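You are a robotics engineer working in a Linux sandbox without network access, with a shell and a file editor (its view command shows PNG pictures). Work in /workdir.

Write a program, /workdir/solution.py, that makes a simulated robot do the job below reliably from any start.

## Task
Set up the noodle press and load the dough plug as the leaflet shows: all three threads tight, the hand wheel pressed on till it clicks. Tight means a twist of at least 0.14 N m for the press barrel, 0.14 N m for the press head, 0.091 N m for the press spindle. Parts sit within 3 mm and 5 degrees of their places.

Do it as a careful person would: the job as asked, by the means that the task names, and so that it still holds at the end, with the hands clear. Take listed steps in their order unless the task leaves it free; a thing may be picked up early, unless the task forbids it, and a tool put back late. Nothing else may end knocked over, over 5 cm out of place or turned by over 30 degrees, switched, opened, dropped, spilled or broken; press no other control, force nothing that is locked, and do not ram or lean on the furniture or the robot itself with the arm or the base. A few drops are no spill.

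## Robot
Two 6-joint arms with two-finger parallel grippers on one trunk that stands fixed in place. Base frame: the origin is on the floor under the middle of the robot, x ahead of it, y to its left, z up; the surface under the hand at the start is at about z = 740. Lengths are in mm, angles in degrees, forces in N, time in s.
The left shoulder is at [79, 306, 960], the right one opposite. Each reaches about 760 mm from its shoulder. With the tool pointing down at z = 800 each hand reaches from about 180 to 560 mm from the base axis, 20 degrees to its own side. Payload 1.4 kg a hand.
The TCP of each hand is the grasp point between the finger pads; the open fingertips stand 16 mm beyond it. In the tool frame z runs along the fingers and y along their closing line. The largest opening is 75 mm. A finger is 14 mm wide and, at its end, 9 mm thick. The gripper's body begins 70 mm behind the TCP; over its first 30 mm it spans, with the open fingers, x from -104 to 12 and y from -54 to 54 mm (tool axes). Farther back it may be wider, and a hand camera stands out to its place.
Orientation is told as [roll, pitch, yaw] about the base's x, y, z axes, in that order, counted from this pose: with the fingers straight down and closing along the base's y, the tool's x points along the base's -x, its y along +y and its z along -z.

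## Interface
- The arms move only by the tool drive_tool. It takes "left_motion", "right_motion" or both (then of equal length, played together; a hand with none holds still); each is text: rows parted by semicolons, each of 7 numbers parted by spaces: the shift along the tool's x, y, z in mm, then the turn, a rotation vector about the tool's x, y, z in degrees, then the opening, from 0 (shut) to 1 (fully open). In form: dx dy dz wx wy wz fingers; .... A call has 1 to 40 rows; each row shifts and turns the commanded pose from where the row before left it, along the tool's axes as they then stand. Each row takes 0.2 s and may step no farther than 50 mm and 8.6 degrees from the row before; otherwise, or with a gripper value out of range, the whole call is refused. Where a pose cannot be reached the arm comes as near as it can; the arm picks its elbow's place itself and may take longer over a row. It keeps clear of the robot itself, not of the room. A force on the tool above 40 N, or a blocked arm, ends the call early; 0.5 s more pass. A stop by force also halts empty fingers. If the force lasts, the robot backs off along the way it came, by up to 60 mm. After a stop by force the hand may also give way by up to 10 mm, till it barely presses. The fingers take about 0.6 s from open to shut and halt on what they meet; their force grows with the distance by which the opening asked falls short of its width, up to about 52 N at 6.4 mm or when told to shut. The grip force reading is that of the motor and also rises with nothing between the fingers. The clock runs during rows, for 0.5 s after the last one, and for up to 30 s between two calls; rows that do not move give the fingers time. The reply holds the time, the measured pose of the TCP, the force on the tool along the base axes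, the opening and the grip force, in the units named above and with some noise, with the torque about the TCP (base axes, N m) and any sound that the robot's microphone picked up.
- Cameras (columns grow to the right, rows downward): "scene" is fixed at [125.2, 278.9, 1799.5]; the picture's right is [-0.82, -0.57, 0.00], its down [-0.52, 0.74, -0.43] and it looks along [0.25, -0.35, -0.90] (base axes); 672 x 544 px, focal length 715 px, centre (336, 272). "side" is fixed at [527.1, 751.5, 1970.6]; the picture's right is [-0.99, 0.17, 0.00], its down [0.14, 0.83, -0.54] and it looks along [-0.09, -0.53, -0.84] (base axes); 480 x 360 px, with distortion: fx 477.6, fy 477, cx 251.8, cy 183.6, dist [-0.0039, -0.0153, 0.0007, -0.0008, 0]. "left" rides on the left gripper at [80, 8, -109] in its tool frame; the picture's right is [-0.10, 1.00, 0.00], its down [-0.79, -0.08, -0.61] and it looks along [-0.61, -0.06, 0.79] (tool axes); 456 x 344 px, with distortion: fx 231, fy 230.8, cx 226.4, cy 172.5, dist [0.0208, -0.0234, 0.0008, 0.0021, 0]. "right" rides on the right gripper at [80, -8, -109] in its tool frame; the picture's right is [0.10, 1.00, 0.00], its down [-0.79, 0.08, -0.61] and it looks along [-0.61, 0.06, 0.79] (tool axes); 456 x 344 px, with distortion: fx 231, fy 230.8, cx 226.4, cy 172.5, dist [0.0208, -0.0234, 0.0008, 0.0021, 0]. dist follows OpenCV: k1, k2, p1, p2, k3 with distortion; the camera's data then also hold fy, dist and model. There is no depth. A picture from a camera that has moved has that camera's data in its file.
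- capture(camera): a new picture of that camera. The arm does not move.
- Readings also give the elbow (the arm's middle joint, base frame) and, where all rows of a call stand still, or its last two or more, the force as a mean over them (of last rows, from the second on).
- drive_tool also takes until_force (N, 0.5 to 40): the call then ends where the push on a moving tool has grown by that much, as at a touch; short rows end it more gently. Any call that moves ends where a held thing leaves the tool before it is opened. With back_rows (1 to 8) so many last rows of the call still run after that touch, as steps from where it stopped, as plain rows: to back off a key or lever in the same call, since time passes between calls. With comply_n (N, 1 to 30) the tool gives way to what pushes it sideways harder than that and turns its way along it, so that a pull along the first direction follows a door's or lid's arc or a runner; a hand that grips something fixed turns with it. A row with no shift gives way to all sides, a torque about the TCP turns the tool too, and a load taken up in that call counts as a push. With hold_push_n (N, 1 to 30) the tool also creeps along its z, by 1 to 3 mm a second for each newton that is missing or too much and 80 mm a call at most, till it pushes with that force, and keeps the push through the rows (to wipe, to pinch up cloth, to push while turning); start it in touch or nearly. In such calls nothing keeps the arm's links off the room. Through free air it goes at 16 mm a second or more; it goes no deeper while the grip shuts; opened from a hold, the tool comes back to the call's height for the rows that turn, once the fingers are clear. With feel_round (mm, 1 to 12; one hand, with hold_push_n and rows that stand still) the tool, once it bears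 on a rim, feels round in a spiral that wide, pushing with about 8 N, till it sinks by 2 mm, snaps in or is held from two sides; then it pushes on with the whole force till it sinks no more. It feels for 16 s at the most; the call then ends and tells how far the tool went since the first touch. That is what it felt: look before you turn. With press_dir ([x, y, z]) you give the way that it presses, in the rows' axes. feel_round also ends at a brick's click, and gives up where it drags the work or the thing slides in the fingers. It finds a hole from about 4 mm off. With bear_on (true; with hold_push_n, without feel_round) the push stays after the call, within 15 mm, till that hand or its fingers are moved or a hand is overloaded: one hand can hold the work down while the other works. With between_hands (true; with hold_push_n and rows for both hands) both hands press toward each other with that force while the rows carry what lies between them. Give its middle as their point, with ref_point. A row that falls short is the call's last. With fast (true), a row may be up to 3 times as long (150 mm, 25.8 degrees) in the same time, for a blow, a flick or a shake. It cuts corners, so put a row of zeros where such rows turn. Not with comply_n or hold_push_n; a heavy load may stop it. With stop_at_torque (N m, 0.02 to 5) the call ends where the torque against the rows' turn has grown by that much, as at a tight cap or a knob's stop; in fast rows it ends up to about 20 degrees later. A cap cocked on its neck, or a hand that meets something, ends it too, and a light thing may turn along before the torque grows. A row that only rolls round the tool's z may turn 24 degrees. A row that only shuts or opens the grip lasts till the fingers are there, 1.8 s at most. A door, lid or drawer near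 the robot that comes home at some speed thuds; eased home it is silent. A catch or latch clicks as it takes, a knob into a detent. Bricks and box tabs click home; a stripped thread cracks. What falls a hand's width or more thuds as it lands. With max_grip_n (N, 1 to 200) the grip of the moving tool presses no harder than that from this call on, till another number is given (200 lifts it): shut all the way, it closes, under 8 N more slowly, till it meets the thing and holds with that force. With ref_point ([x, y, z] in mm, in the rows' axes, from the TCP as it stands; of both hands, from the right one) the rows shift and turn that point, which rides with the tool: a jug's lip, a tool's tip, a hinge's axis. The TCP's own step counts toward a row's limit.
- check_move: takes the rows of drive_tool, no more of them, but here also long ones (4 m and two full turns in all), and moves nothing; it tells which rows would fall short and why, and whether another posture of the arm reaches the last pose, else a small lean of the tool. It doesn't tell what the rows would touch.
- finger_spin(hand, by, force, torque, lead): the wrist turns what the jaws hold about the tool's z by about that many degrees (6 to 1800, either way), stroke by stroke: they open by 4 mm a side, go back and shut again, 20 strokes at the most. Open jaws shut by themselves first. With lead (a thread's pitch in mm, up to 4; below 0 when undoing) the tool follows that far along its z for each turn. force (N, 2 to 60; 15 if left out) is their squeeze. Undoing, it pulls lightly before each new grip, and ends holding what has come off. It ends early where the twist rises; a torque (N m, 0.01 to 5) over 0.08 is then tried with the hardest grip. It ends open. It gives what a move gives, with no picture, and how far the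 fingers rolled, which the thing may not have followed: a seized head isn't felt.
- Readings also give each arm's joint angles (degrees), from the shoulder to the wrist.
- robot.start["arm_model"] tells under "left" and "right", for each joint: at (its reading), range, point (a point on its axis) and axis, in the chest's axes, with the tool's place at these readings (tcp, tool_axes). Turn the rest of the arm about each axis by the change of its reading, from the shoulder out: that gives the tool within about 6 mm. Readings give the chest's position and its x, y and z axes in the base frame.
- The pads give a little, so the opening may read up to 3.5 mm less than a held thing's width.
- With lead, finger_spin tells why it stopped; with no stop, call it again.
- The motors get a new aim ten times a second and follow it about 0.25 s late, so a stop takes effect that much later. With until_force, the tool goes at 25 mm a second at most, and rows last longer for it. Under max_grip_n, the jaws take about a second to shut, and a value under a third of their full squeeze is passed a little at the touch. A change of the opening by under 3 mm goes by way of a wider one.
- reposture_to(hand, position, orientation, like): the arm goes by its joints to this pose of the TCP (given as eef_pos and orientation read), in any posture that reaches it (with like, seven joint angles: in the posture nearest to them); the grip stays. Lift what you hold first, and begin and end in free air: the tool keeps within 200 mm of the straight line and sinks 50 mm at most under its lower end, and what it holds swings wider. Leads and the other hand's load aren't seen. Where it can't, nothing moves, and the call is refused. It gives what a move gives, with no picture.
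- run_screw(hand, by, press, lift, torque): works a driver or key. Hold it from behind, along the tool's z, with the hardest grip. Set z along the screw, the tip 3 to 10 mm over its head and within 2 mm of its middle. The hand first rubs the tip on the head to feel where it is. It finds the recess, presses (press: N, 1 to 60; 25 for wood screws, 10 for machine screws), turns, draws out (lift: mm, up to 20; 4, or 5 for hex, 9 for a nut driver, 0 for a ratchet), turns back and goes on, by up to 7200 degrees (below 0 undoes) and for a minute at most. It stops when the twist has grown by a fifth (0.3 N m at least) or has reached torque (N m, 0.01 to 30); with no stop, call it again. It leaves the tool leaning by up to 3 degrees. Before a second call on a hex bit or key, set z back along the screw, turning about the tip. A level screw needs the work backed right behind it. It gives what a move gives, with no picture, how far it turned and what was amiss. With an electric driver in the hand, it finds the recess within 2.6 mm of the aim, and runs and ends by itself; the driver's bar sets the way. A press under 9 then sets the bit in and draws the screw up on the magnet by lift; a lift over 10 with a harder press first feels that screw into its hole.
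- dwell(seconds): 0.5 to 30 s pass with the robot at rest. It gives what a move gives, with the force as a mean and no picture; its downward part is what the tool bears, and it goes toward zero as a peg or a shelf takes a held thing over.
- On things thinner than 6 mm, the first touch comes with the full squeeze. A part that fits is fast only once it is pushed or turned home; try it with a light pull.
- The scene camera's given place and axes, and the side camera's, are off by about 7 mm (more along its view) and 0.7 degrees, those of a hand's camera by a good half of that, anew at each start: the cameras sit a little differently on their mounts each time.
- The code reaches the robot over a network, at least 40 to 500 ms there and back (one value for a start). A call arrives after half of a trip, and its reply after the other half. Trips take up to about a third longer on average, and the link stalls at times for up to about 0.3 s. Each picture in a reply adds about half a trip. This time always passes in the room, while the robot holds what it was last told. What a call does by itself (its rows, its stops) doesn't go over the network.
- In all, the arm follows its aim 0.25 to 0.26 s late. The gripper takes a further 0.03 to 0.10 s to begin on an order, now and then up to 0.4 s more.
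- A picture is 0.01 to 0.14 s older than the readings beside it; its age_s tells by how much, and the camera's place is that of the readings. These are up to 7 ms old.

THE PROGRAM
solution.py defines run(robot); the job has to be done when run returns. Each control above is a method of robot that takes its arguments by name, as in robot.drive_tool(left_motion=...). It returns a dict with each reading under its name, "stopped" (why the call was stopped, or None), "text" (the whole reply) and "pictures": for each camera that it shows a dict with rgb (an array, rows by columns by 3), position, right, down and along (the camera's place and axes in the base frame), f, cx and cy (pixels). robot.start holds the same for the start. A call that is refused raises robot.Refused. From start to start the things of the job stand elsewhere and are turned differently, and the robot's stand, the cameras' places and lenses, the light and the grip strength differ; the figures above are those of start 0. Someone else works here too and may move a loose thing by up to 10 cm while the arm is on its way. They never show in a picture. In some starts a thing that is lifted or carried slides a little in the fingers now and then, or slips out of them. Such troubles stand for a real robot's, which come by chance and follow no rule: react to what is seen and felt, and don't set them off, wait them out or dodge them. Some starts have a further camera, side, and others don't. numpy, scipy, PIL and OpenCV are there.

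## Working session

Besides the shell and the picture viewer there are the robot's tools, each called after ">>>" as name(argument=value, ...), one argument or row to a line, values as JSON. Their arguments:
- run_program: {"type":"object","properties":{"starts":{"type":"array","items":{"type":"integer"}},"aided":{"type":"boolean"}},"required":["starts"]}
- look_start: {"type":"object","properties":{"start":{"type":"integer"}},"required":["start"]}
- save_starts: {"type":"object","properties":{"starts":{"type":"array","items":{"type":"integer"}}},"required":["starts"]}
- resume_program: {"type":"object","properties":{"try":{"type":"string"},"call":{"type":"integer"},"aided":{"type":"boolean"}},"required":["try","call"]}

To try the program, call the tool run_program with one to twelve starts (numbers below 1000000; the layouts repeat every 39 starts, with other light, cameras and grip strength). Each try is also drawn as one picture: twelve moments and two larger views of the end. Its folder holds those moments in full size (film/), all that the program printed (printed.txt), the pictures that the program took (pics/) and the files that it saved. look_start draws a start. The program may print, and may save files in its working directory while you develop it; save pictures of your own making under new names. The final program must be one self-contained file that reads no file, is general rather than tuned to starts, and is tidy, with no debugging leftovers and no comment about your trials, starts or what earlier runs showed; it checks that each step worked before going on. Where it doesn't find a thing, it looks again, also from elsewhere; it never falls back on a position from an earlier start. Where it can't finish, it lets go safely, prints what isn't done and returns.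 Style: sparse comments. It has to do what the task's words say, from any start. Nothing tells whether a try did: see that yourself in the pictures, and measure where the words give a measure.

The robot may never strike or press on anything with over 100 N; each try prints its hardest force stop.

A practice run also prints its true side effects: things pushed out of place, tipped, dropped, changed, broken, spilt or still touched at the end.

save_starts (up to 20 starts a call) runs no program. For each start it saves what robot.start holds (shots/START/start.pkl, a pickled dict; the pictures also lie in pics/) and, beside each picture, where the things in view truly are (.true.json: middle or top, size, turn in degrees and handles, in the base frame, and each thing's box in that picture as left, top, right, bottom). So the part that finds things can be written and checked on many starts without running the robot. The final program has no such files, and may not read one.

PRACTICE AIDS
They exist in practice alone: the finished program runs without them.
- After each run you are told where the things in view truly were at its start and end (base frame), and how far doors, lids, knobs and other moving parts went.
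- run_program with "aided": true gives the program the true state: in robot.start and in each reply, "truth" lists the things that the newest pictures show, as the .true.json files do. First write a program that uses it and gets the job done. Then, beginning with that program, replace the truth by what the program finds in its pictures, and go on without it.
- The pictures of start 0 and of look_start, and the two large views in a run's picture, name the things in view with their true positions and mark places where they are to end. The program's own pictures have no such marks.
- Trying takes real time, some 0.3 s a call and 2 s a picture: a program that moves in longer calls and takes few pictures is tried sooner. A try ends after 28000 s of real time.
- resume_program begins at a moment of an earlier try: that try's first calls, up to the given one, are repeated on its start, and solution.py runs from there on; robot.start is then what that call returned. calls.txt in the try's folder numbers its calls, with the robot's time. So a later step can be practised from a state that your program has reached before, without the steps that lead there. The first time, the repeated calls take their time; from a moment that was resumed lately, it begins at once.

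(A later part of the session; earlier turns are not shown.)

```bash
cd /workdir && cat src/f_finding.py
```

```text
# Finding things

# The heights of each thing's clearest outlines, and its colour inside the first of them: brightness,
# red and yellow as log ratios to the table's. The surest come first.
LOOKS = {
    "foot": ((13, 32), (-0.45, 0.5, 0.02)), "rack": ((26,), (-0.13, 0.25, 0.3)), "head": ((24,), (-0.4, 0.26, 0.95)),
    "piston": ((11,), (-0.45, -0.47, -0.35)), "die": ((17,), (-0.35, 0.25, 0.9)), "cradle": ((8,), (0.25, 0, 0)),
    "dish": ((26,), (0.38, 0, 0)), "saucer": ((13,), (0.23, -0.12, -0.08)), "barrel": ((77,), (-0.15, 0, 0)),
    "wheel": ((24,), (-0.65, 0, 0)), "plug": ((38,), (0.35, 0.04, 0.04)), "spindle": ((43,), (0.1, 0, 0)),
}
# The tilts, besides upright, at which a part can come to rest when it has fallen.
RESTS = {"leg": (90, 74, 106), "die": (90,), "barrel": (94, 180), "plug": (90,), "piston": (90, 124),
         "head": (90, 151, 180), "spindle": (90, 74), "wheel": (38,)}
TABLE_AREA = (130, -760), (880, 560)
FOOT_AREA = (100, -500), (750, 400)
SWEEP = ((-15, 245, 960, (12,)), (0, 290, 960, (20, -18, -52)), (20, 440, 930, (-50, -28, -5, 18)))
STANDING = certainty(4, 4, 1, 0.5, 0.5, 5)
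LYING = certainty(4, 4, 1.5, 2, 2, 6)
GOOD_FIT, FAIR_FIT = 0.72, 0.6
LEG_FLOOR, SAUCER_FLOOR = 6.0, 5.0


def tones(colours):
    return colours.mean(2), colours[..., 0] - colours[..., 1], colours[..., 1] - colours[..., 2]


def propose(chart, kind, count, area=True):
    """The likeliest upright places of a thing in the chart, with their scores."""
    (heights, colour), shape = LOOKS[kind], SHAPES[kind]
    _, colours, weight = chart.layer(heights[0])
    shown = np.float32(weight > 0.005)
    strange = shown * np.minimum(sum(((np.clip(tone, -0.75, most) - usual) / spread) ** 2 for tone, usual, spread, most
                                     in zip(tones(colours), colour, (0.45, 0.14, 0.22), (1, 0.5, 2))), 4)
    yaws, scores = np.arange(0, shape.period or 1, 250 / shape.radius), []
    for yaw in yaws:
        points, tangents = apply(rz(yaw), shape.points), apply(rz(yaw), shape.tangents)
        levels, across = [abs(points[:, 2] - height) <= 2 for height in heights], tangents[:, 0] - 1j * tangents[:, 1]
        edges = np.mean([chart.gather(chart.layer(height)[0], points[level, :2], -across[level] ** 2 / level.sum())
                         for height, level in zip(heights, levels)], 0)
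        rim = points[levels[0], :2] - 4 * unit(points[levels[0], :2])
        share = chart.gather(shown, rim, 1 / len(rim))
        scores.append(np.where(area & (share > 0.2), edges - 0.2 * chart.gather(strange, rim, 1 / len(rim)), -1))
    scores = np.array(scores)
    return [(shift(*chart.grid[cell], TABLE) @ rz(yaws[scores.argmax(0)[cell]]), scores.max(0)[cell])
            for cell in chart.peaks(scores.max(0), count, 20)]


def find_leaflet(chart, beyond_x):
    """The middle of the leaflet's lower edge: a bright line of the board's length."""
    bright = np.clip(chart.layer(0)[1].mean(2), 0.05, 0.25)
    along, past = np.arange(-208, 209, 2), np.r_[-250:-214:2, 216:252:2]
    strips = [(x, ys, weight) for depth in (2, 5, 8)
              for x, ys, weight in ((depth, along, 1), (-depth, along, -1), (depth, past, -2))]
    x, y, weights = np.array([(x, y, weight) for x, ys, weight in strips for y in ys]).T
    scores = {yaw: chart.gather(bright, apply(rz(yaw), np.c_[x, y, 0 * x])[:, :2], weights)
              * (chart.grid[..., 0] > beyond_x) for yaw in range(-12, 13)}
    yaw = max(scores, key=lambda yaw: scores[yaw].max())
    return shift(*chart.grid[chart.peaks(scores[yaw], 1, 0)[0]], TABLE) @ rz(yaw) @ shift(-8)


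def at_rest(shape, place):
    """How surely a shape that rests on something is at this place."""
    if lean(place) < 12:
        return STANDING
    return hinged(LYING, shift(*-apply(place, [0, 0, shape.height / 2])) @ place)


def red_disc(chart, least=0.6, area=True):
    """Roughly where the foot is, by its colour alone, if at least this share of it shows."""
    _, colours, weight = chart.layer(14)
    red = np.float32(tones(colours)[1] > 0.35)

    def mean(values, radii):
        points = np.vstack([circle(r, r) for r in radii])
        return chart.gather(values, points, 1 / len(points))

    share = mean(red, range(10, 85, 8))
    score = share - mean(red, (90, 98, 106)) - 0.2 * mean((weight > 0.005) - red, (74, 82))
    score[~(area & (share > least))] = -9
    return shift(*chart.grid[score > score.max() - 0.01].mean(0), TABLE) if score.max() > -9 else None


def sight_foot(view):
    place = red_disc(Chart([view], *FOOT_AREA))
    if place is None:
        return None
    best = max((view.fit(SHAPES["foot"], inv(view.pose) @ place @ rz(yaw), certainty(15, 15, 15, 4, 4, 30), widest=7)
                for yaw in range(0, 120, 15)), key=Fit.merit)
    return best if best.merit() > GOOD_FIT else None


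class Eyes:
    """Calibrates the arms, charts the table and keeps track of the things on it."""

    def __init__(self, scene, arms):
        self.scene, self.arms, self.views, self.bare_spots = scene, arms, [], []

    def take(self, arm):
        for other in self.arms:
            if other is not arm:
                self.scene.park(other)

    def look_from(self, arm, q):
        self.take(arm)
        self.scene.travel(arm, q, None if arm.load else FULL_OPENING)
        return arm.look()

    def sweep_stops(self, arm, offset=0):
        stops = [arm.solve(arm.base @ rz((bearing - offset) * arm.side) @ shift(radius, 0, height) @ hand(0, tilt))
                 for tilt, radius, height, bearings in SWEEP for bearing in bearings]
        gap = self.scene.gauge(arm, FULL_OPENING)
        return [q for q in stops if q is not None and gap(q) > 15]

    def sweep(self, arm, offset=0):
        return [self.look_from(arm, q) for q in self.sweep_stops(arm, offset)]

    def viewpoints(self, arm, spot, count):
        """Postures, as near and as unlike as may be, in which the hand camera sees the spot."""
        gap, found = self.scene.gauge(arm, FULL_OPENING, arm.load, bool(arm.load), TABLE + 15), []
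        c, s = cos_sin(10 if arm.load else 22)
        for distance in range(300 if arm.load else 230, 640, 35):
            for yaw, tilt in itertools.product(sorted(range(-90, 91, 15), key=abs), (0, 12, -10, 24, 36)):
                q = arm.solve(shift(*spot[:3, 3]) @ hand(arm.bearing(spot) + yaw, tilt)
                              @ shift(s * distance - 80, 0, 109 - c * distance), 3)
                if q is not None and gap(q) > 20:
                    found.append(q)
            if len(found) > 4 * count:
                break
        chosen = found[:1]
        while len(chosen) < min(count, len(found)):
            chosen.append(max(found, key=lambda q: norm((q - chosen) * [2, 2, 2, 1, 1, 1]).min()))
        return chosen

    def views_of(self, arm, spot, count):
        """Pictures of a spot from several sides, each taken only when it is asked for."""
        for q in self.viewpoints(arm, spot, count):
            yield self.look_from(arm, q)

    def calibrate(self, arm, foot):
        """Learns an arm's errors from pictures of the foot, and gives the foot's place."""
        for attempt in range(3):
            views = self.sweep(arm, 8 * attempt)
            if not attempt:
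                arm.fit_mount(views)
            spot = red_disc(Chart(views, *FOOT_AREA)) if foot is None or attempt == 1 else foot
            if spot is None:
                continue
            views += [self.look_from(arm, q) for q in sorted(self.viewpoints(arm, spot, 9), key=lambda q: q[5])]
            sightings = [(view, fit) for view in views for fit in [sight_foot(view)] if fit]
            if len(sightings) < 6:
                continue
            seen = upright(sightings[-1][0].pose @ sightings[-1][1].pose)
            place, misfits = arm.calibrate(sightings, shift(z=TABLE - seen[2, 3]) @ seen)
            if (misfits < 60).sum() >= max(6, 0.65 * len(misfits)):
                self.views += views
                return place
            arm.set_errors(0 * arm.errors)
        raise Trouble(f"the {arm.name} hand camera could not be calibrated on the foot")

    def prepare(self):
        foot = None
        for arm in self.arms:
            place = self.calibrate(arm, foot)
            if foot is not None and apart(place, foot) < 35:
                place = place @ rz(120 * round(heading(inv(place) @ foot) / 120))
                arm.frame = foot @ inv(place)
                arm.set_errors(arm.errors)
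            else:
                foot = place
            own = [view for view in self.views if view.arm is arm]
            _, colours, weight = Chart(own, (320, 150 * arm.side - 300), (520, 150 * arm.side + 300)).layer(0)
            arm.table_colour = np.exp(np.median(colours[weight > 0.01], 0) / 2)
        self.scene.add("foot", foot)
        self.chart_table()

    def confirm(self, kind, place):
        """Fits a thing in the three pictures that show its place best. Gives the place and how well it fitted."""
        shape = SHAPES[kind]
        views = sorted(self.views, key=lambda view: -len(view.outline(shape, inv(view.pose) @ place)[0])
                       / norm((view.pose - place)[:3, 3]) ** 2)[:3]
        fits = [view.fit(shape, inv(view.pose) @ place, certainty(3, 3, 1.5, 0.7, 0.7, 4)) for view in views]
        found = [view.pose @ fit.pose for view, fit in zip(views, fits)]
        middle = np.median([seen[:2, 3] for seen in found], 0)
        merits = sorted(fit.merit() * (norm(seen[:2, 3] - middle) < 6) for fit, seen in zip(fits, found))
        return shift(*middle, place[2, 3]) @ rz(heading(found[0])), merits[1]

    def identify(self, chart, kind):
        """Adds the thing to the scene if the chart shows it. Otherwise gives the places that came nearest."""
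        saucers, options = self.scene.all("saucer"), []
        for place, score in propose(chart, kind, 8):
            if kind == "plug" and saucers and apart(place, saucers[0].place) < 25:
                place = shift(z=SAUCER_FLOOR) @ place
            elif self.scene.is_taken(place, 8):
                continue
            u, v, _ = apply(inv(self.scene.leaflet), place[:3, 3])
            if len(options) < 3 and (u < 0 or abs(v) > LEAFLET_HALF_WIDTH):
                options.append((*self.confirm(kind, place), score))
        good = [option for option in options if option[1] > GOOD_FIT + 0.03 and option[2] > 0.2]
        if good:
            self.scene.add(kind, max(good, key=lambda option: 2 * option[1] + option[2])[0])
        return [] if good else [option[0] for option in options[:2]]

    def chart_table(self):
        for attempt in range(4):
            chart = Chart(self.views, *TABLE_AREA)
            self.scene.leaflet = find_leaflet(chart, self.scene.all("foot")[0].place[0, 3] + 85)
            doubts = {kind: self.identify(chart, kind) for kind in LOOKS if not self.scene.all(kind)}
            missing = [kind for kind in doubts if kind != "saucer" and not self.scene.all(kind)]
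            if not missing or attempt == 3:
                break
            for arm in self.arms:
                spots = [spot for kind in missing for spot in doubts[kind] if spot[1, 3] * arm.side > 0]
                self.views += [view for spot in spots for view in self.views_of(arm, spot, 2)]
                if attempt:
                    self.views += self.sweep(arm, 7 * attempt)
        for rack in self.scene.all("rack"):
            legs = [self.confirm("leg", rack.place @ shift(*hole, LEG_FLOOR)) for hole in RACK_HOLES]
            for place, _ in sorted(legs, key=lambda leg: -leg[1])[:3]:
                self.scene.add("leg", place, rack)
        self.scene.charted = True
        self.find_bare_spots(chart)

    def find_bare_spots(self, chart):
        """Spots (x, y, room) amid the things where the table is plain, or will be once a thing is taken."""
        edges, colours, weight = chart.layer(0)
        plain = np.all([abs(tone) < limit for tone, limit in zip(tones(colours), (0.3, 0.07, 0.07))], 0)
        room = cv2.distanceTransform(np.uint8(plain & (abs(edges) < 0.4) & (weight > 0.02)), cv2.DIST_L2, 5)
        places = np.float32([thing.place[:2, 3] for thing in self.scene.things])
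        spots = np.dstack([chart.grid, room * chart.CELL])[::12, ::12].reshape(-1, 3)
        self.bare_spots = [(x, y, np.inf) for x, y in places] + [
            (x, y, room) for x, y, room in spots if cv2.pointPolygonTest(cv2.convexHull(places), (x, y), True) > -40]

    def fit(self, view, thing, place, prior=None, start=None, widest=3):
        back, moved = inv(view.pose), place @ inv(thing.place)
        others = [(other.shape, back @ there) for other in self.scene.things if other is not thing
                  for there in [moved @ other.place if other.root() is thing else other.place]
                  if apart(there, place) < 200]
        return view.fit(thing.shape, back @ place, at_rest(thing.shape, place) if prior is None else prior, others,
                        None if start is None else back @ start, widest)

    def whereabouts(self, view, thing):
        """Places that a loose thing may have been pushed to, as far as the picture tells."""
        if thing.fallen or thing.kind not in LOOKS:
            return self.suspects(view, thing, thing.place @ shift(z=thing.shape.height / 2), 50)[:1]
        chart, period = Chart([view], thing.place[:2, 3] - 220, thing.place[:2, 3] + 220), thing.shape.period or 1
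        area = norm(chart.grid - thing.place[:2, 3]) < 125
        if thing.kind == "foot":
            spot = red_disc(chart, 0.12, area)
            return [] if spot is None else [spot @ rz(heading(thing.place) + yaw) for yaw in range(-45, 46, 15)]
        return [place @ rz(period * round(heading(inv(place) @ thing.place) / period))
                for place, score in propose(chart, thing.kind, 4, area)
                if score > 0.08 and not self.scene.is_taken(place, 0, thing)]

    def track(self, view, thing):
        """Whether the picture shows a thing at its place or, if it is loose, nearby. Notes the place."""
        fit = self.fit(view, thing, thing.place)
        if fit.merit() < GOOD_FIT + 0.06 and not thing.carrier:
            fits = [self.fit(view, thing, place, widest=7 if thing.kind == "foot" else 4) for place in self.whereabouts(view, thing)]
            fit = max([fit] + [other for other in fits if other.merit() > GOOD_FIT + 0.03 and other.merit()
                               > fit.merit() + 0.08 * (apart(view.pose @ other.pose, thing.place) > 15)], key=Fit.merit)
        seen = view.pose @ fit.pose
        if fit.merit() < (FAIR_FIT if apart(seen, thing.place) < 3 else GOOD_FIT):
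            return False
        if apart(seen, thing.place) > 5 or abs(heading(inv(thing.place) @ seen)) > 8:
            self.scene.move(thing, seen)
        thing.place = seen
        return True

    def follow(self, view, thing):
        """Tracks a thing that may have been moved together with what carries it."""
        root = thing.root()
        return self.track(view, thing) or root is not thing and self.track(view, root) and self.track(view, thing)

    def look_for(self, arm, thing):
        """Whether a thing is seen about its place from somewhere else."""
        return any(self.follow(view, thing) for view in self.views_of(arm, thing.place, 4))

    def suspects(self, view, thing, near, radius):
        """Poses around a place, upright or fallen, at which the picture may show the thing. The best come first."""
        spots = self.scene.ledges(near, radius)
        places = [place for tilt in (0, *RESTS.get(thing.kind, ())) for place in view.scan(thing.shape, tilt, spots)]
        fits = [self.fit(view, thing, place) for place in places + [thing.place] + thing.guesses]
        return [view.pose @ fit.pose for fit in sorted(fits, key=Fit.merit)[::-1] if fit.merit() > FAIR_FIT + 0.05]

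    def examine(self, thing, place):
        """The pose near a place on which two further pictures agree, if there is one."""
        middle = place @ shift(z=thing.shape.height / 2)
        for arm in sorted(self.arms, key=lambda arm: apart(arm.base, place)):
            views = list(self.views_of(arm, middle, 2))
            options = [[self.fit(view, thing, option) for view in views]
                       for option in [place] + [other for view in views
                                                for other in self.suspects(view, thing, middle, 24)[:5]]]
            best = max(options, key=lambda fits: sum(fit.merit() for fit in fits))
            if len(views) == 2:
                merits = [fit.merit() for fit in best]
                return views[0].pose @ best[0].pose if min(merits) > FAIR_FIT and np.mean(merits) > GOOD_FIT else None
        return None

    def search(self, thing):
        """Whether a lost thing is found, near its last place or anywhere on the table. Notes the place."""
        arms, examined = sorted(self.arms, key=lambda arm: apart(arm.base, thing.place)), []
        self.scene.things.remove(thing)
        self.scene.charted = False
        try:
            stops = [(arm, q) for arm in arms for q in self.viewpoints(arm, thing.place, 2)]
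            stops += [(arm, q) for offset in (0, 14) for arm in arms for q in self.sweep_stops(arm, offset)]
            for arm, q in stops:
                view = self.look_from(arm, q)
                for place in self.suspects(view, thing, view.pose @ shift(z=260), 330)[:2]:
                    if sum(apart(place, other) < 20 for other in examined) < 2:
                        examined.append(place)
                        found = self.examine(thing, place)
                        if found is not None:
                            if apart(found, thing.place) > 5:
                                thing.carrier, thing.screwed_in = None, 0.0
                            self.scene.move(thing, found)
                            return True
            return False
        finally:
            self.scene.things.append(thing)
            self.scene.charted = True

    def watch(self, view, near):
        """Checks on the loose things around a place."""
        for thing in self.scene.things:
            if not thing.carrier and thing is not view.arm.load and 10 < apart(thing.place, near) < 220:
                at = inv(view.pose) @ thing.place
                if len(view.outline(thing.shape, at)[0]) > 0.3 * len(thing.shape.points):
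                    before = thing.place
                    if self.track(view, thing) and apart(thing.place, before) < 5:
                        thing.place = before
```

```bash
cd /workdir && cat src/g_plan.py
```

```text
# Planning

@dataclass(frozen=True)
class Step:
    """How one part goes on. The first three heights are those of its bottom over the table."""
    kind: str
    guide: str  # the part that it is lined up with
    entry: float  # where it first meets the press
    depth: float  # how far down the hand takes it, before any turning
    seat: float
    floor: float  # the fingertips stay this far over its bottom
    width: float
    force: float
    slack: float = 2.5  # how far short of the depth it may stop
    pitch: float = 0.0
    torque: float = 0.0

    @property
    def is_fastened(self):
        return self.pitch > 0 or self.kind == "wheel"

    @property
    def clearance(self):
        """How far the open hand has to back off to be well clear of the part."""
        return max(SHAPES[self.kind].height - self.floor + 14, 32)

    def pinch(self, tool):
        """The point of the part that comes to lie midway between the fingers of this tool pose."""
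        return np.r_[40.5 * unit(tool[:2, 3]), 20] if self.kind == "dish" else np.array([0, 0, self.floor + 7])


STEPS = (
    Step("dish", "foot", 18, 14, 14, 13, 5, 30),
    Step("leg", "foot", 32, 14, 14, 50, 12, 30),
    Step("cradle", "foot", 103, 89, 89, 9, 49.5, 40),
    Step("die", "cradle", 106, 99.5, 97, 8, 42, 25, slack=3.5),
    Step("barrel", "cradle", 115, 103, 97, 42, 49, 26, pitch=3, torque=0.3),
    Step("plug", "barrel", 174, 155, 115, 22, 38, 10, slack=8),
    Step("piston", "barrel", 174, 157, 155, 20.5, 18, 20, slack=5),
    Step("head", "barrel", 184, 172, 166, 5, 58, 22, pitch=3, torque=0.3),
    Step("spindle", "head", 200, 199, 187, 27, 26, 34, pitch=4, torque=0.2),
    Step("wheel", "spindle", 242, 231, 231, 11, 53, 25),
)
SEATS = {"foot": 0, **{step.kind: step.seat for step in STEPS}}
TILTS = (0, 10, 20, -10, 28, 35, 42, -20, 48, -30, 54, 60)
FALLEN_TILTS = tuple(range(-138, 139, 6))
PAD = shift(z=9)  # the middle of the fingers' touch, in the tool frame
FINGER_PLAY = 15.0
HOVER, OVERHEAD, LIFT = 10.0, 30.0, 38.0


@dataclass
class Berth:
    """Where a part is to be put down: its pose when the hand has pushed it in, and the way in."""
    place: np.ndarray
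    entry: float
    period: float = 0.0
    threaded: bool = False


@dataclass
class Plan:
    cost: float
    arm: Arm = None
    grasp: np.ndarray = None


@functools.cache
def turns(step):
    return np.array([rz(yaw) for yaw in range(0, 360, step)])


@functools.cache
def grasps(step, tilts):
    """Tool poses in the part's frame. The dish is too wide for the hand and is pinched by its wall."""
    if step.kind == "dish":
        return np.array([shift(0, 40.5 * side, 20) @ rx(-22 * side) @ hand(0, tilt) @ inv(PAD)
                         for tilt in tilts for side in (1, -1)])

    def meets_flange(grasp):
        points = apply(grasp, hand_spheres(step.width)[:, :3])
        return any(((norm(points[:, :2]) < r + 1) & (points[:, 2] > low - 1) & (points[:, 2] < high)).any()
                   for _, _, r, low, high in SHAPES[step.kind].posts if r > step.width / 2 + 2.5)

    return np.array([grasp for tilt in tilts for grasp in [shift(z=step.floor + 7 * np.abs(cos_sin(tilt)).sum())
                                                           @ rz(30 * (step.kind == "wheel")) @ hand(0, tilt) @ inv(PAD)]
                     if not meets_flange(grasp)])


def tool_on(thing, grasp):
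    """The tool poses for one grasp or many, raised where the fingertips would otherwise meet the table."""
    tools = thing.squared() @ grasp
    tools[..., 2, 3] += np.maximum(TABLE - (tools[..., 2, :] @ [[7, -7], [0, 0], [16, 16], [1, 1]]).min(-1), 0)
    return tools


def strains(arm, step, tools, low, high, reserve):
    """For each tool pose: the postures at two heights over it and backed off from it, and how awkward they are."""
    q = arm.solve_all(np.stack([shift(z=low) @ tools, shift(z=high) @ tools,
                                tools @ shift(z=-step.clearance - HOVER)], -3))
    costs = ((np.degrees(np.arccos(np.clip(-tools[..., 2, 2], -1, 1))) / 31) ** 2 + (q[..., 0, 5] / 90) ** 2
             + ((q[..., 0, 4] - 90) / 30) ** 2 + (np.maximum(50 - q[..., 1, 2], 0) / 12) ** 2)
    return q, np.where(is_within_limits(q, reserve).all(-1) & (tools[..., 2, 2] < -0.3), costs, np.inf)


def crowding(gap, postures, reserve):
    cost = 0
    for q in postures:
        room = gap(q)
        if room < 1 + reserve / 2:
            return np.inf
        cost = max(cost, 10 / room)
    return cost


def approach(arm, gap, step, berth, hold, reserve):
    """The cost, the best yaw of the part in its berth, and the range of yaws to screw it through."""
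    spacing, tolerance = berth.period or 10, 5 * berth.threaded
    postures, bounds = strains(arm, step, berth.place @ turns(spacing) @ inv(hold), 6, berth.entry + HOVER, reserve)
    costs = np.full(len(bounds), np.inf)
    for index in bounds.argsort():
        if bounds[index] < costs.min() + tolerance:
            costs[index] = bounds[index] + crowding(gap, postures[index], reserve)
    cost, yaw = costs.min(), spacing * int(costs.argmin())
    if not berth.threaded or np.isinf(cost):
        return cost, yaw, None
    usable = np.roll(costs < cost + tolerance, -costs.argmin())
    first, last = yaw + 10 * int(usable.argmin() - 1), yaw - 10 * int(usable[::-1].argmin())
    if first - last < 40:
        return np.inf, None, None
    return cost + 200 / (first - last), min(first, max(yaw, last + 120)), (first, last)


def plan_transfer(scene, arms, step, thing, berth, limit=np.inf):
    """The easiest way to take a thing and put it into a berth with one grasp."""
    best = Plan(limit)
    options = turns(60 if thing.kind == "wheel" else 15)[:, None] @ grasps(step, FALLEN_TILTS if thing.fallen else TILTS)
    tools = tool_on(thing, options)
    handicaps = 0.0 * tools[..., 0, 0]
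    if thing.fallen:
        handicaps[abs(tools[..., 2, 1]) > (0.35 if thing.shape.period else 0.1)] = np.inf
    for failed in thing.failed_grasps:
        handicaps += 4 * (norm(norm((tools - failed)[..., :3, :] * [30, 30, 30, 1])) < 18)
    for arm in arms:
        gap, putting = scene.gauge(arm, step.width + FINGER_PLAY, thing), {}
        postures, costs = strains(arm, step, tools, 0, LIFT, 3)
        if not thing.is_raised:
            postures = postures[..., ::2, :]  # it need not go straight up
        for index in zip(*np.unravel_index((costs + handicaps).argsort(None), costs.shape)):
            cost, key = costs[index] + handicaps[index], index if berth.period else index[1]
            if cost >= best.cost:
                break
            if key not in putting:
                putting[key] = approach(arm, gap, step, berth, inv(tools[index]) @ thing.squared(), 4)[0]
            if cost + putting[key] < best.cost:
                cost += putting[key] + crowding(gap, postures[index], 3)
                best = Plan(cost, arm, options[index]) if cost < best.cost else best
    return best


def free_places(scene, arms, thing, spots):
    """Places on the bare table with room for the thing, the handiest first."""
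    radius = max(thing.shape.radius, thing.shape.height / 2)
    places = [shift(x, y, TABLE) for x, y, room in spots if room > radius + 8]
    return sorted((place for place in places if not scene.is_taken(place, radius + 22, thing)),
                  key=lambda place: sum((apart(place, arm.base) - 380) ** 2 for arm in arms))


def plan_relay(scene, arms, step, thing, berth, spots):
    """A halt on the table on the thing's way: upright, or else lying so that it can be stood up."""
    def cost(start, goal, limit):
        place, thing.place = thing.place, start
        result = plan_transfer(scene, arms, step, thing, goal, limit).cost
        thing.place = place
        return result

    def choose(options):
        """The first halt that is easy enough, by a standard that eases with every one that is tried."""
        best, best_cost = None, 45
        for index, (halt, goal) in enumerate(options):
            total = cost(thing.place, halt, best_cost)
            if total < best_cost:
                total += 2 * cost(halt.place, goal, (best_cost - total) / 2)
            if total < best_cost - 0.01:
                best, best_cost = halt, total
            if best and best_cost < 8 + index / 3:
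                break
        return best

    places = free_places(scene, arms, thing, spots)[:90:3]
    halt = choose((Berth(place, 0), berth) for place in places)
    if halt or not thing.fallen:
        return halt
    rest = thing.shape.resting(RESTS[thing.kind][0])
    return choose((Berth(place @ turn @ rest, 0), Berth(place, 0)) for place in places for turn in turns(30))
```

```bash
cd /workdir && cat src/h_job.py
```

```text
# Handling

GRIPPED = certainty(1.2, 0.4, 1.2, 0.5, 1.5, 0.7)
SLIPPED = certainty(4, 0.5, 5, 0.7, 9, 1)
PINCHED = certainty(4, 1.5, 4, 8, 8, 8)
SEATED = certainty(2.5, 2.5, 2.5, 3, 3, 4)


def grips(arm, step):
    """Whether the fingers are shut on something of the part's width. The pads give a little."""
    return arm.opening == 0 and -min(4.7, 0.8 * step.width) < arm.width() - step.width < 2.5


class Thread:
    """Turns a gripped part in its thread, stroke by stroke."""

    def __init__(self, arm, step, berth, yaw, span):
        self.arm, self.step, self.berth, self.yaw, self.span = arm, step, berth, yaw, span
        self.thing, self.length = arm.load, 360 * (step.depth - step.seat) / step.pitch

    def tool(self, yaw, screwed_in):
        sunk = self.step.pitch * np.clip(screwed_in, 0, self.length) / 360
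        return shift(z=-sunk) @ self.berth.place @ rz(yaw) @ inv(self.arm.hold)

    def turn(self, goal, pace, force=0.0, **options):
        """Turns to a yaw. Gives True if the twist ended the turn."""
        arm, push = self.arm, self.arm.push(force)
        stopped = arm.play([arm.reach(self.tool(yaw, self.thing.screwed_in + self.yaw - yaw)) + push
                            for yaw in np.linspace(self.yaw, goal, int(abs(self.yaw - goal) / pace) + 2)[1:]], **options)
        if stopped:
            middle = (self.yaw + goal) / 2
            goal = middle + heading(inv(self.berth.place @ rz(middle)) @ arm.tool() @ arm.hold)
        self.thing.screwed_in, self.yaw = self.thing.screwed_in + self.yaw - goal, goal
        if stopped and "torque" not in stopped:
            raise Trouble(f"the {arm.name} arm {stopped}")
        return bool(stopped)

    def grip_anew(self, goal):
        arm = self.arm
        arm.open(self.step.width + 10)
        arm.follow(arm.paced([arm.reach(self.tool(yaw, self.thing.screwed_in))
                              for yaw in np.linspace(self.yaw, goal, 25)], 40))
        arm.trim(1.2)
        arm.shut(self.step.force)
        if not grips(arm, self.step):
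            raise Trouble(f"the {self.step.kind} was missed while it was turned")
        arm.load, self.yaw = self.thing, goal

    def wring(self, idle):
        """Turns on in small steps. Gives True once the twist has risen enough."""
        for _ in range(8):
            self.turn(self.yaw - 2, 2)
            if self.arm.read("torque")[2] > idle + self.step.torque:
                self.turn(self.yaw + 5, 2)
                return True
            if self.yaw < self.span[1] - 4:
                break
        return False

    def tighten(self):
        """Gives True if the part got tight at the end of its thread."""
        (first, last), idle = self.span, []
        while self.thing.screwed_in < self.length + 540:
            if not self.turn(last, 7, 2.5 if self.thing.screwed_in < 200 else 0, stop_at_torque=0.2):
                idle.append(self.arm.read("torque")[2])
            elif self.wring(np.median(idle or [0.08])):
                return self.thing.screwed_in > self.length - 150
            if self.yaw < last + 15:
                self.grip_anew(first)
        return False

    def undo(self):
        first, last = self.span
        self.thing.screwed_in = min(self.thing.screwed_in, self.length)
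        while self.thing.screwed_in > -90:
            if self.yaw > first - 15:
                self.grip_anew(last)
            self.turn(first, 7)
        self.thing.screwed_in = 0.0


class Job:
    def __init__(self, robot):
        self.link, self.scene = Link(robot), Scene()
        self.arms = [Arm(self.link, "right"), Arm(self.link, "left")]
        self.eyes = Eyes(self.scene, self.arms)
        self.parts = {(step, index): None for step in STEPS for index in range(3 if step.kind == "leg" else 1)}

    def to_do(self):
        return [task for task, thing in self.parts.items() if not (thing and thing.fitted)]

    def guide(self, step):
        return self.scene.all(step.guide)[0]

    def seat(self, step, socket):
        offset = SOCKETS[socket] if step.kind == "leg" else (0, 0)
        return upright(self.guide(step).place) @ shift(*offset, step.seat - SEATS[step.guide])

    def berth(self, step, socket):
        return Berth(shift(z=step.depth - step.seat) @ self.seat(step, socket), step.entry - step.depth,
                     120 if step.kind == "cradle" else 0, step.pitch > 0)

    def nearest_arm(self, thing):
        return min(self.arms, key=lambda arm: apart(arm.base, thing.place))

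    def find(self, arm, thing):
        """Looks for a thing that is not seen where it was."""
        if not self.eyes.look_for(arm, thing) and not self.eyes.search(thing):
            raise Trouble(f"the {thing.kind} was not found")

    def take_hold(self, step, thing, berth):
        """Grips a thing with a grasp that suits the berth. Gives the arm that holds it."""
        for _ in range(6):
            plan = plan_transfer(self.scene, self.arms, step, thing, berth)
            if plan.arm is None:
                raise Trouble(f"the {thing.kind} is out of reach")
            arm = plan.arm
            thing.failed_grasps.append(tool_on(thing, plan.grasp))  # till it has worked
            if not self.close_in(arm, step, thing, plan.grasp):
                continue
            tool = tool_on(thing, plan.grasp)
            arm.glide(tool, 10)
            if norm((arm.tool() - tool)[:3, 3]) < 7:
                arm.trim(1.6)
                arm.shut(step.force)
            if grips(arm, step):
                hold = inv(arm.tool()) @ thing.squared()
                arm.hold = arm.first_hold = shift(y=-apply(hold, step.pinch(inv(hold)))[1]) @ hold
                arm.load = thing
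                return arm
            arm.open(step.width + FINGER_PLAY)
            arm.back_off(step.clearance)
        raise Trouble(f"the {thing.kind} could not be gripped")

    def close_in(self, arm, step, thing, grasp):
        """Brings the open hand up to a thing. Gives False if the grasp has to be planned anew."""
        opening, away = step.width + FINGER_PLAY, step.clearance * (1.4 if thing.fallen else 1)
        self.eyes.take(arm)
        for distance, tolerance in ((away + HOVER, 12), (away - 6, 3)):
            before, tool = thing.place, tool_on(thing, grasp) @ shift(z=-distance)
            if distance > away:
                self.scene.travel(arm, arm.reach(tool), opening)
            else:
                arm.glide(tool)
                arm.settle(1.2)
            view = arm.look()
            if not self.eyes.follow(view, thing):
                self.find(arm, thing)
                return False
            if apart(thing.place, before) > tolerance or abs(lean(thing.place) - lean(before)) > 10:
                thing.failed_grasps.pop()
                return False
            if distance > away:
                self.eyes.watch(view, thing.place)
        return self.scene.gauge(arm, opening, thing)(arm.reach(tool_on(thing, grasp))) > 1.5

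    def pick(self, step, thing, berth):
        arm = self.take_hold(step, thing, berth)
        thing.guesses, thing.failed_grasps, thing.carrier, thing.seated = [thing.place], [], None, False
        headroom = self.scene.gauge(arm, arm.width(), thing)(arm.reach(shift(z=LIFT) @ arm.tool(arm.aim)))
        if headroom > 2 or thing.is_raised:
            arm.rise(LIFT, 8)
        else:
            arm.back_off(LIFT)
        self.inspect_load(arm.look(), step)
        return arm

    def inspect_load(self, view, step):
        """Measures how the thing lies in the fingers. Gives False if the picture does not tell."""
        arm, thing = view.arm, view.arm.load
        if not grips(arm, step):
            raise Trouble(f"the {thing.kind} slipped out")
        tool, joint = arm.tool(view.joints), inv(PAD) @ arm.first_hold
        firm, loose = (hinged(PINCHED if thing.kind == "dish" else prior, joint) for prior in (GRIPPED, SLIPPED))
        fit = slid = self.eyes.fit(view, thing, tool @ arm.first_hold, firm, tool @ arm.hold)
        spread, random = np.linalg.inv(loose) + np.diag([0, 0, 0, 0, 0, 8]) ** 2, np.random.default_rng(0)
        for scale, widest in ((1.2, 7), (1, 4), (0.5, 4), (0.25, 3)):
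            centre = view.pose @ slid.pose
            for slide in scale * random.multivariate_normal(np.zeros(6), spread, 20):
                slid = max(slid, self.eyes.fit(view, thing, tool @ arm.hold, np.linalg.inv(spread),
                                               centre @ twist(slide), widest), key=Fit.merit)
        if slid.merit() > max(fit.merit() + (0.01 if thing.setbacks else 0.022), FAIR_FIT + 0.05):
            fit, arm.first_hold = slid, arm.mount @ slid.pose
        if fit.merit() > FAIR_FIT:
            arm.hold = arm.mount @ fit.pose
            thing.place = view.pose @ fit.pose
        return fit.merit() > FAIR_FIT + 0.04

    def way_in(self, arm, step, berth):
        return approach(arm, self.scene.gauge(arm, step.width + FINGER_PLAY, arm.load), step, berth, arm.hold, 0)

    def line_up(self, arm, step, berth_of, guide):
        """Brings the load to just over its berth. Gives its yaw there and the range for screwing."""
        looked_around = False
        for _ in range(4):
            berth = berth_of()
            cost, yaw, span = self.way_in(arm, step, berth)
            if np.isinf(cost):
                raise Trouble(f"the {step.kind} cannot be brought to its place")
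            tool = shift(z=berth.entry + HOVER) @ berth.place @ rz(yaw) @ inv(arm.hold)
            gap = self.scene.gauge(arm, arm.opening, arm.load)
            higher = [arm.solve(shift(z=up) @ tool, 2) for up in np.linspace(OVERHEAD, 5, 6)]
            self.scene.travel(arm, next((q for q in higher if q is not None and gap(q) > 5), arm.reach(tool)))
            for close in (False, True, True, True):
                if close:
                    arm.settle(1.0)
                view = arm.look()
                if not self.inspect_load(view, step) and close and guide and not arm.load.setbacks:
                    raise Trouble(f"the {step.kind} has shifted in the fingers")
                if guide and not self.eyes.follow(view, guide) and not looked_around:
                    if not self.eyes.look_for(arm, guide):
                        raise Trouble(f"the {guide.kind} is not where it was")
                    looked_around = True
                    break
                if apart(berth_of().place, berth.place) > 10:
                    break
                over = shift(z=berth.entry + HOVER) @ berth_of().place @ rz(yaw)
                if close and norm(untwist(inv(over) @ arm.load.place) * [1, 1, 0.4, 1, 1, 1]) < 2.5:
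                    return yaw, span
                if arm.solve(over @ inv(arm.hold)) is None:
                    break
                arm.glide(over @ inv(arm.hold), 8)
        raise Trouble(f"the {step.kind} could not be lined up")

    def sink(self, arm, tool, entry, slack):
        """Lowers the tool to a pose in short steps, and feels round more widely wherever it gets stuck."""
        arm.glide(shift(z=entry + 3) @ tool, 5)
        arm.trim(0.6)
        above, stuck = entry + 3, 0
        while stuck < 6:
            goal = max(above - (2 if stuck else 7), 0)
            arm.feel_round(shift(z=goal) @ tool, 1 + 0.7 * stuck, (1.5 + stuck) * (stuck > 0 or goal == 0))
            before, above = above, arm.tool()[2, 3] - tool[2, 3]
            if above < (slack if stuck else min(slack, 1.5)) and goal == 0 or stuck > 1 and above < slack:
                return True
            stuck = stuck + 1 if before - above < 2.5 else 0
        return False

    def snap(self, arm, tool, entry):
        """Presses the wheel on till it clicks."""
        self.link.heard = ""
        self.sink(arm, shift(z=4) @ tool, entry - 4, 2.5)
        for force in (6, 10, 14, 18):
            if "snap" not in self.link.heard:
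                arm.feel_round(shift(z=max(arm.tool()[2, 3] - tool[2, 3] - 2, 0)) @ tool, 1.0, force)
        return "snap" in self.link.heard

    def screw(self, arm, step, berth, yaw, span):
        """Gives True if the part got tight, else takes it out of the thread again."""
        thread = Thread(arm, step, berth, yaw, span)
        arm.feel_round(thread.tool(yaw, arm.load.screwed_in), 2, 3)
        if thread.tighten():
            return True
        thread.undo()
        return False

    def let_go(self, arm, step, berth, guide):
        arm.load.carrier, arm.load.seated = guide, bool(guide)
        arm.load.place = berth.place @ rz(heading(inv(berth.place) @ arm.tool() @ arm.hold))
        arm.bias = arm.bias / 2
        arm.follow([arm.joints()] * 2)
        arm.open(step.width + FINGER_PLAY)
        arm.back_off(step.clearance)

    def put(self, arm, step, berth_of, guide=None):
        for _ in range(3):
            yaw, span = self.line_up(arm, step, berth_of, guide)
            berth = berth_of()
            tool = berth.place @ rz(yaw) @ inv(arm.hold)
            if step.kind == "wheel" and guide:
                inside = self.snap(arm, tool, berth.entry)
            else:
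                inside = self.sink(arm, tool, berth.entry, step.slack)
            if inside and (not span or self.screw(arm, step, berth, yaw, span)):
                self.let_go(arm, step, berth, guide)
                return
            arm.load.setbacks += 1
            arm.rise((shift(z=berth.entry + HOVER) @ tool - arm.tool(arm.aim))[2, 3], 5)
        raise Trouble(f"the {step.kind} did not go in")

    def screw_on(self, step, thing, berth):
        """Goes on with a part that was left in its thread."""
        thing.place, thing.carrier = shift(z=-step.pitch * thing.screwed_in / 360) @ berth.place, self.guide(step)
        arm = self.take_hold(step, thing, berth)
        _, yaw, span = self.way_in(arm, step, berth)
        if not span:
            raise Trouble(f"there is no room to turn the {step.kind}")
        yaw += heading(inv(berth.place @ rz(yaw)) @ arm.tool() @ arm.hold)
        if not self.screw(arm, step, berth, yaw, span):
            arm.rise(LIFT, 5)
            raise Trouble(f"the {step.kind} did not get tight")
        self.let_go(arm, step, berth, self.guide(step))
        return arm

    def transfer(self, step, thing, socket):
        """Takes a part to its berth, by way of the table if one grasp will not do. Gives the arm that did it."""
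        berth = self.berth(step, socket)
        if thing.fitted:
            return self.nearest_arm(thing)
        if thing.screwed_in > 0:
            return self.screw_on(step, thing, berth)
        for _ in range(3):
            limit = 25 if step.kind == "leg" else 0 if thing.fallen and step.pitch else 12
            if plan_transfer(self.scene, self.arms, step, thing, berth).cost < limit:
                break
            halt = plan_relay(self.scene, self.arms, step, thing, berth, self.eyes.bare_spots)
            if not halt:
                break
            self.put(self.pick(step, thing, halt), step, lambda: halt)
            if not thing.fallen:
                break
        arm = self.pick(step, thing, berth)
        self.put(arm, step, lambda: self.berth(step, socket), self.guide(step))
        return arm

    def check(self, arm, step, thing, socket):
        """Looks whether a part sits right, and from elsewhere if that is in doubt."""
        guide, yaw, amiss = self.guide(step), heading(inv(self.seat(step, socket)) @ thing.place), []
        thing.place = self.seat(step, socket) @ rz(yaw)
        for view in itertools.chain([arm.look()], self.eyes.views_of(arm, thing.place, 3)):
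            if amiss:
                self.eyes.follow(view, guide)
            thing.place = self.seat(step, socket) @ rz(yaw)
            fit = self.eyes.fit(view, thing, thing.place, SEATED)
            error = inv(thing.place) @ view.pose @ fit.pose
            if fit.merit() > FAIR_FIT and norm(error[:2, 3]) < 4.5 and abs(error[2, 3]) < 3.5 and lean(error) < 5:
                return
            amiss.append((fit.merit(), view.pose @ fit.pose))
        seen = [place for merit, place in amiss if merit > GOOD_FIT]
        if len(seen) > 1 and not step.is_fastened and step.kind != "plug":
            thing.place, thing.carrier = seen[-1], None
            raise Trouble(f"the {step.kind} does not sit right")
        if not seen and self.eyes.search(thing) and not thing.carrier:
            raise Trouble(f"the {step.kind} has come off")

    def set_down(self, arm, step):
        """Puts the load on a free spot of the table, or a leg back into the rack."""
        thing, halts = arm.load, [Berth(place, 0) for place in free_places(self.scene, [arm], arm.load,
                                                                           self.eyes.bare_spots)]
        for rack in self.scene.all("rack") * (step.kind == "leg"):
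            holes = [rack.place @ shift(*hole, LEG_FLOOR) for hole in RACK_HOLES]
            halts[:0] = [Berth(hole, rack.shape.height - LEG_FLOOR) for hole in holes
                         if all(leg is thing or apart(leg.place, hole) > 20 for leg in self.scene.all("leg"))]
        for limit in (10, 30):
            for halt in halts:
                if self.way_in(arm, step, halt)[0] < limit:
                    self.put(arm, step, lambda: halt)
                    thing.carrier = self.scene.all("rack")[0] if halt.entry else None
                    return
        raise Trouble(f"there is no place to put the {step.kind} down")

    def find_dropped(self, arm, step, thing, socket):
        """Looks under the hand first. A part that fell over the press may have landed in it."""
        seat, thing.place = self.seat(step, socket), shift(*(arm.tool() @ arm.hold)[:2, 3], TABLE)
        if apart(thing.place, seat) < 40:
            thing.guesses += [seat, shift(z=step.depth - step.seat) @ seat, shift(z=step.entry - step.seat) @ seat]
        self.link.call("dwell", seconds=2)
        if not self.eyes.search(thing):
            raise Trouble(f"the {step.kind} has fallen and was not found")
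        if norm((thing.place - seat)[:3, 3]) < 4 and lean(thing.place) < 5 and not step.is_fastened:
            thing.carrier, thing.seated = self.guide(step), True

    def recover(self, step, thing, socket):
        """Frees the hands after a mishap, and looks for what has fallen and at the press."""
        for arm in self.arms:
            if arm.load and grips(arm, step) and thing.screwed_in <= 0:
                arm.rise(12, 5)
                self.set_down(arm, step)
            elif arm.opening < FULL_OPENING:
                dropped = arm.load and thing.screwed_in <= 0
                arm.open(step.width + FINGER_PLAY)
                if self.scene.gauge(arm, arm.opening, thing if dropped else None)(arm.aim) < 12:
                    arm.back_off(step.clearance)
                if dropped:
                    self.find_dropped(arm, step, thing, socket)
        self.find(self.nearest_arm(self.guide(step)), self.guide(step))

    def fit_part(self, step, thing, socket):
        """Tries till the part sits, or till the part under it turns out to have come off."""
        troubled = False
        while thing.setbacks < 10:
            try:
                if troubled:
                    self.recover(step, thing, socket)
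                if self.guide(step).fitted:
                    self.check(self.transfer(step, thing, socket), step, thing, socket)
                return
            except Trouble as trouble:
                print(f"Trying again, as {trouble}.")
                troubled, thing.setbacks = True, thing.setbacks + 1
        raise Trouble(f"the {step.kind} could not be fitted")

    def loose(self, kind):
        """The next part of a kind."""
        things = [thing for thing in self.scene.all(kind) if thing not in self.parts.values()]
        if not things:
            things = [self.scene.add(kind, shift(400, 0, TABLE))]
            if not self.eyes.search(things[0]):
                raise Trouble(f"the {kind} was not found")
        return min(things, key=lambda thing: thing.place[1, 3])

    def assemble(self):
        self.eyes.prepare()
        foot = self.scene.all("foot")[0].place
        sockets = sorted(range(3), key=lambda i: -apart(foot @ shift(*SOCKETS[i]), self.arms[1].base))
        while self.to_do():
            step, index = self.to_do()[0]
            thing = self.parts[step, index] = self.parts[step, index] or self.loose(step.kind)
            self.fit_part(step, thing, sockets[index])

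    def withdraw(self):
        """Lowers whatever is still held till it stands on something, lets go and takes the hands away."""
        for arm in self.arms:
            try:
                if arm.load:
                    arm.lower(arm.load.place[2, 3] - TABLE + 10)
                    arm.open(arm.width() + FINGER_PLAY)
                    arm.back_off(50)
                self.scene.park(arm)
            except Trouble as trouble:
                print(f"The {arm.name} hand is not parked, as {trouble}.")


def run(robot):
    job = Job(robot)
    try:
        job.assemble()
    except Trouble as trouble:
        print(f"Stopped, as {trouble}. Not fitted: {', '.join(step.kind for step, _ in job.to_do())}.")
    job.withdraw()
```

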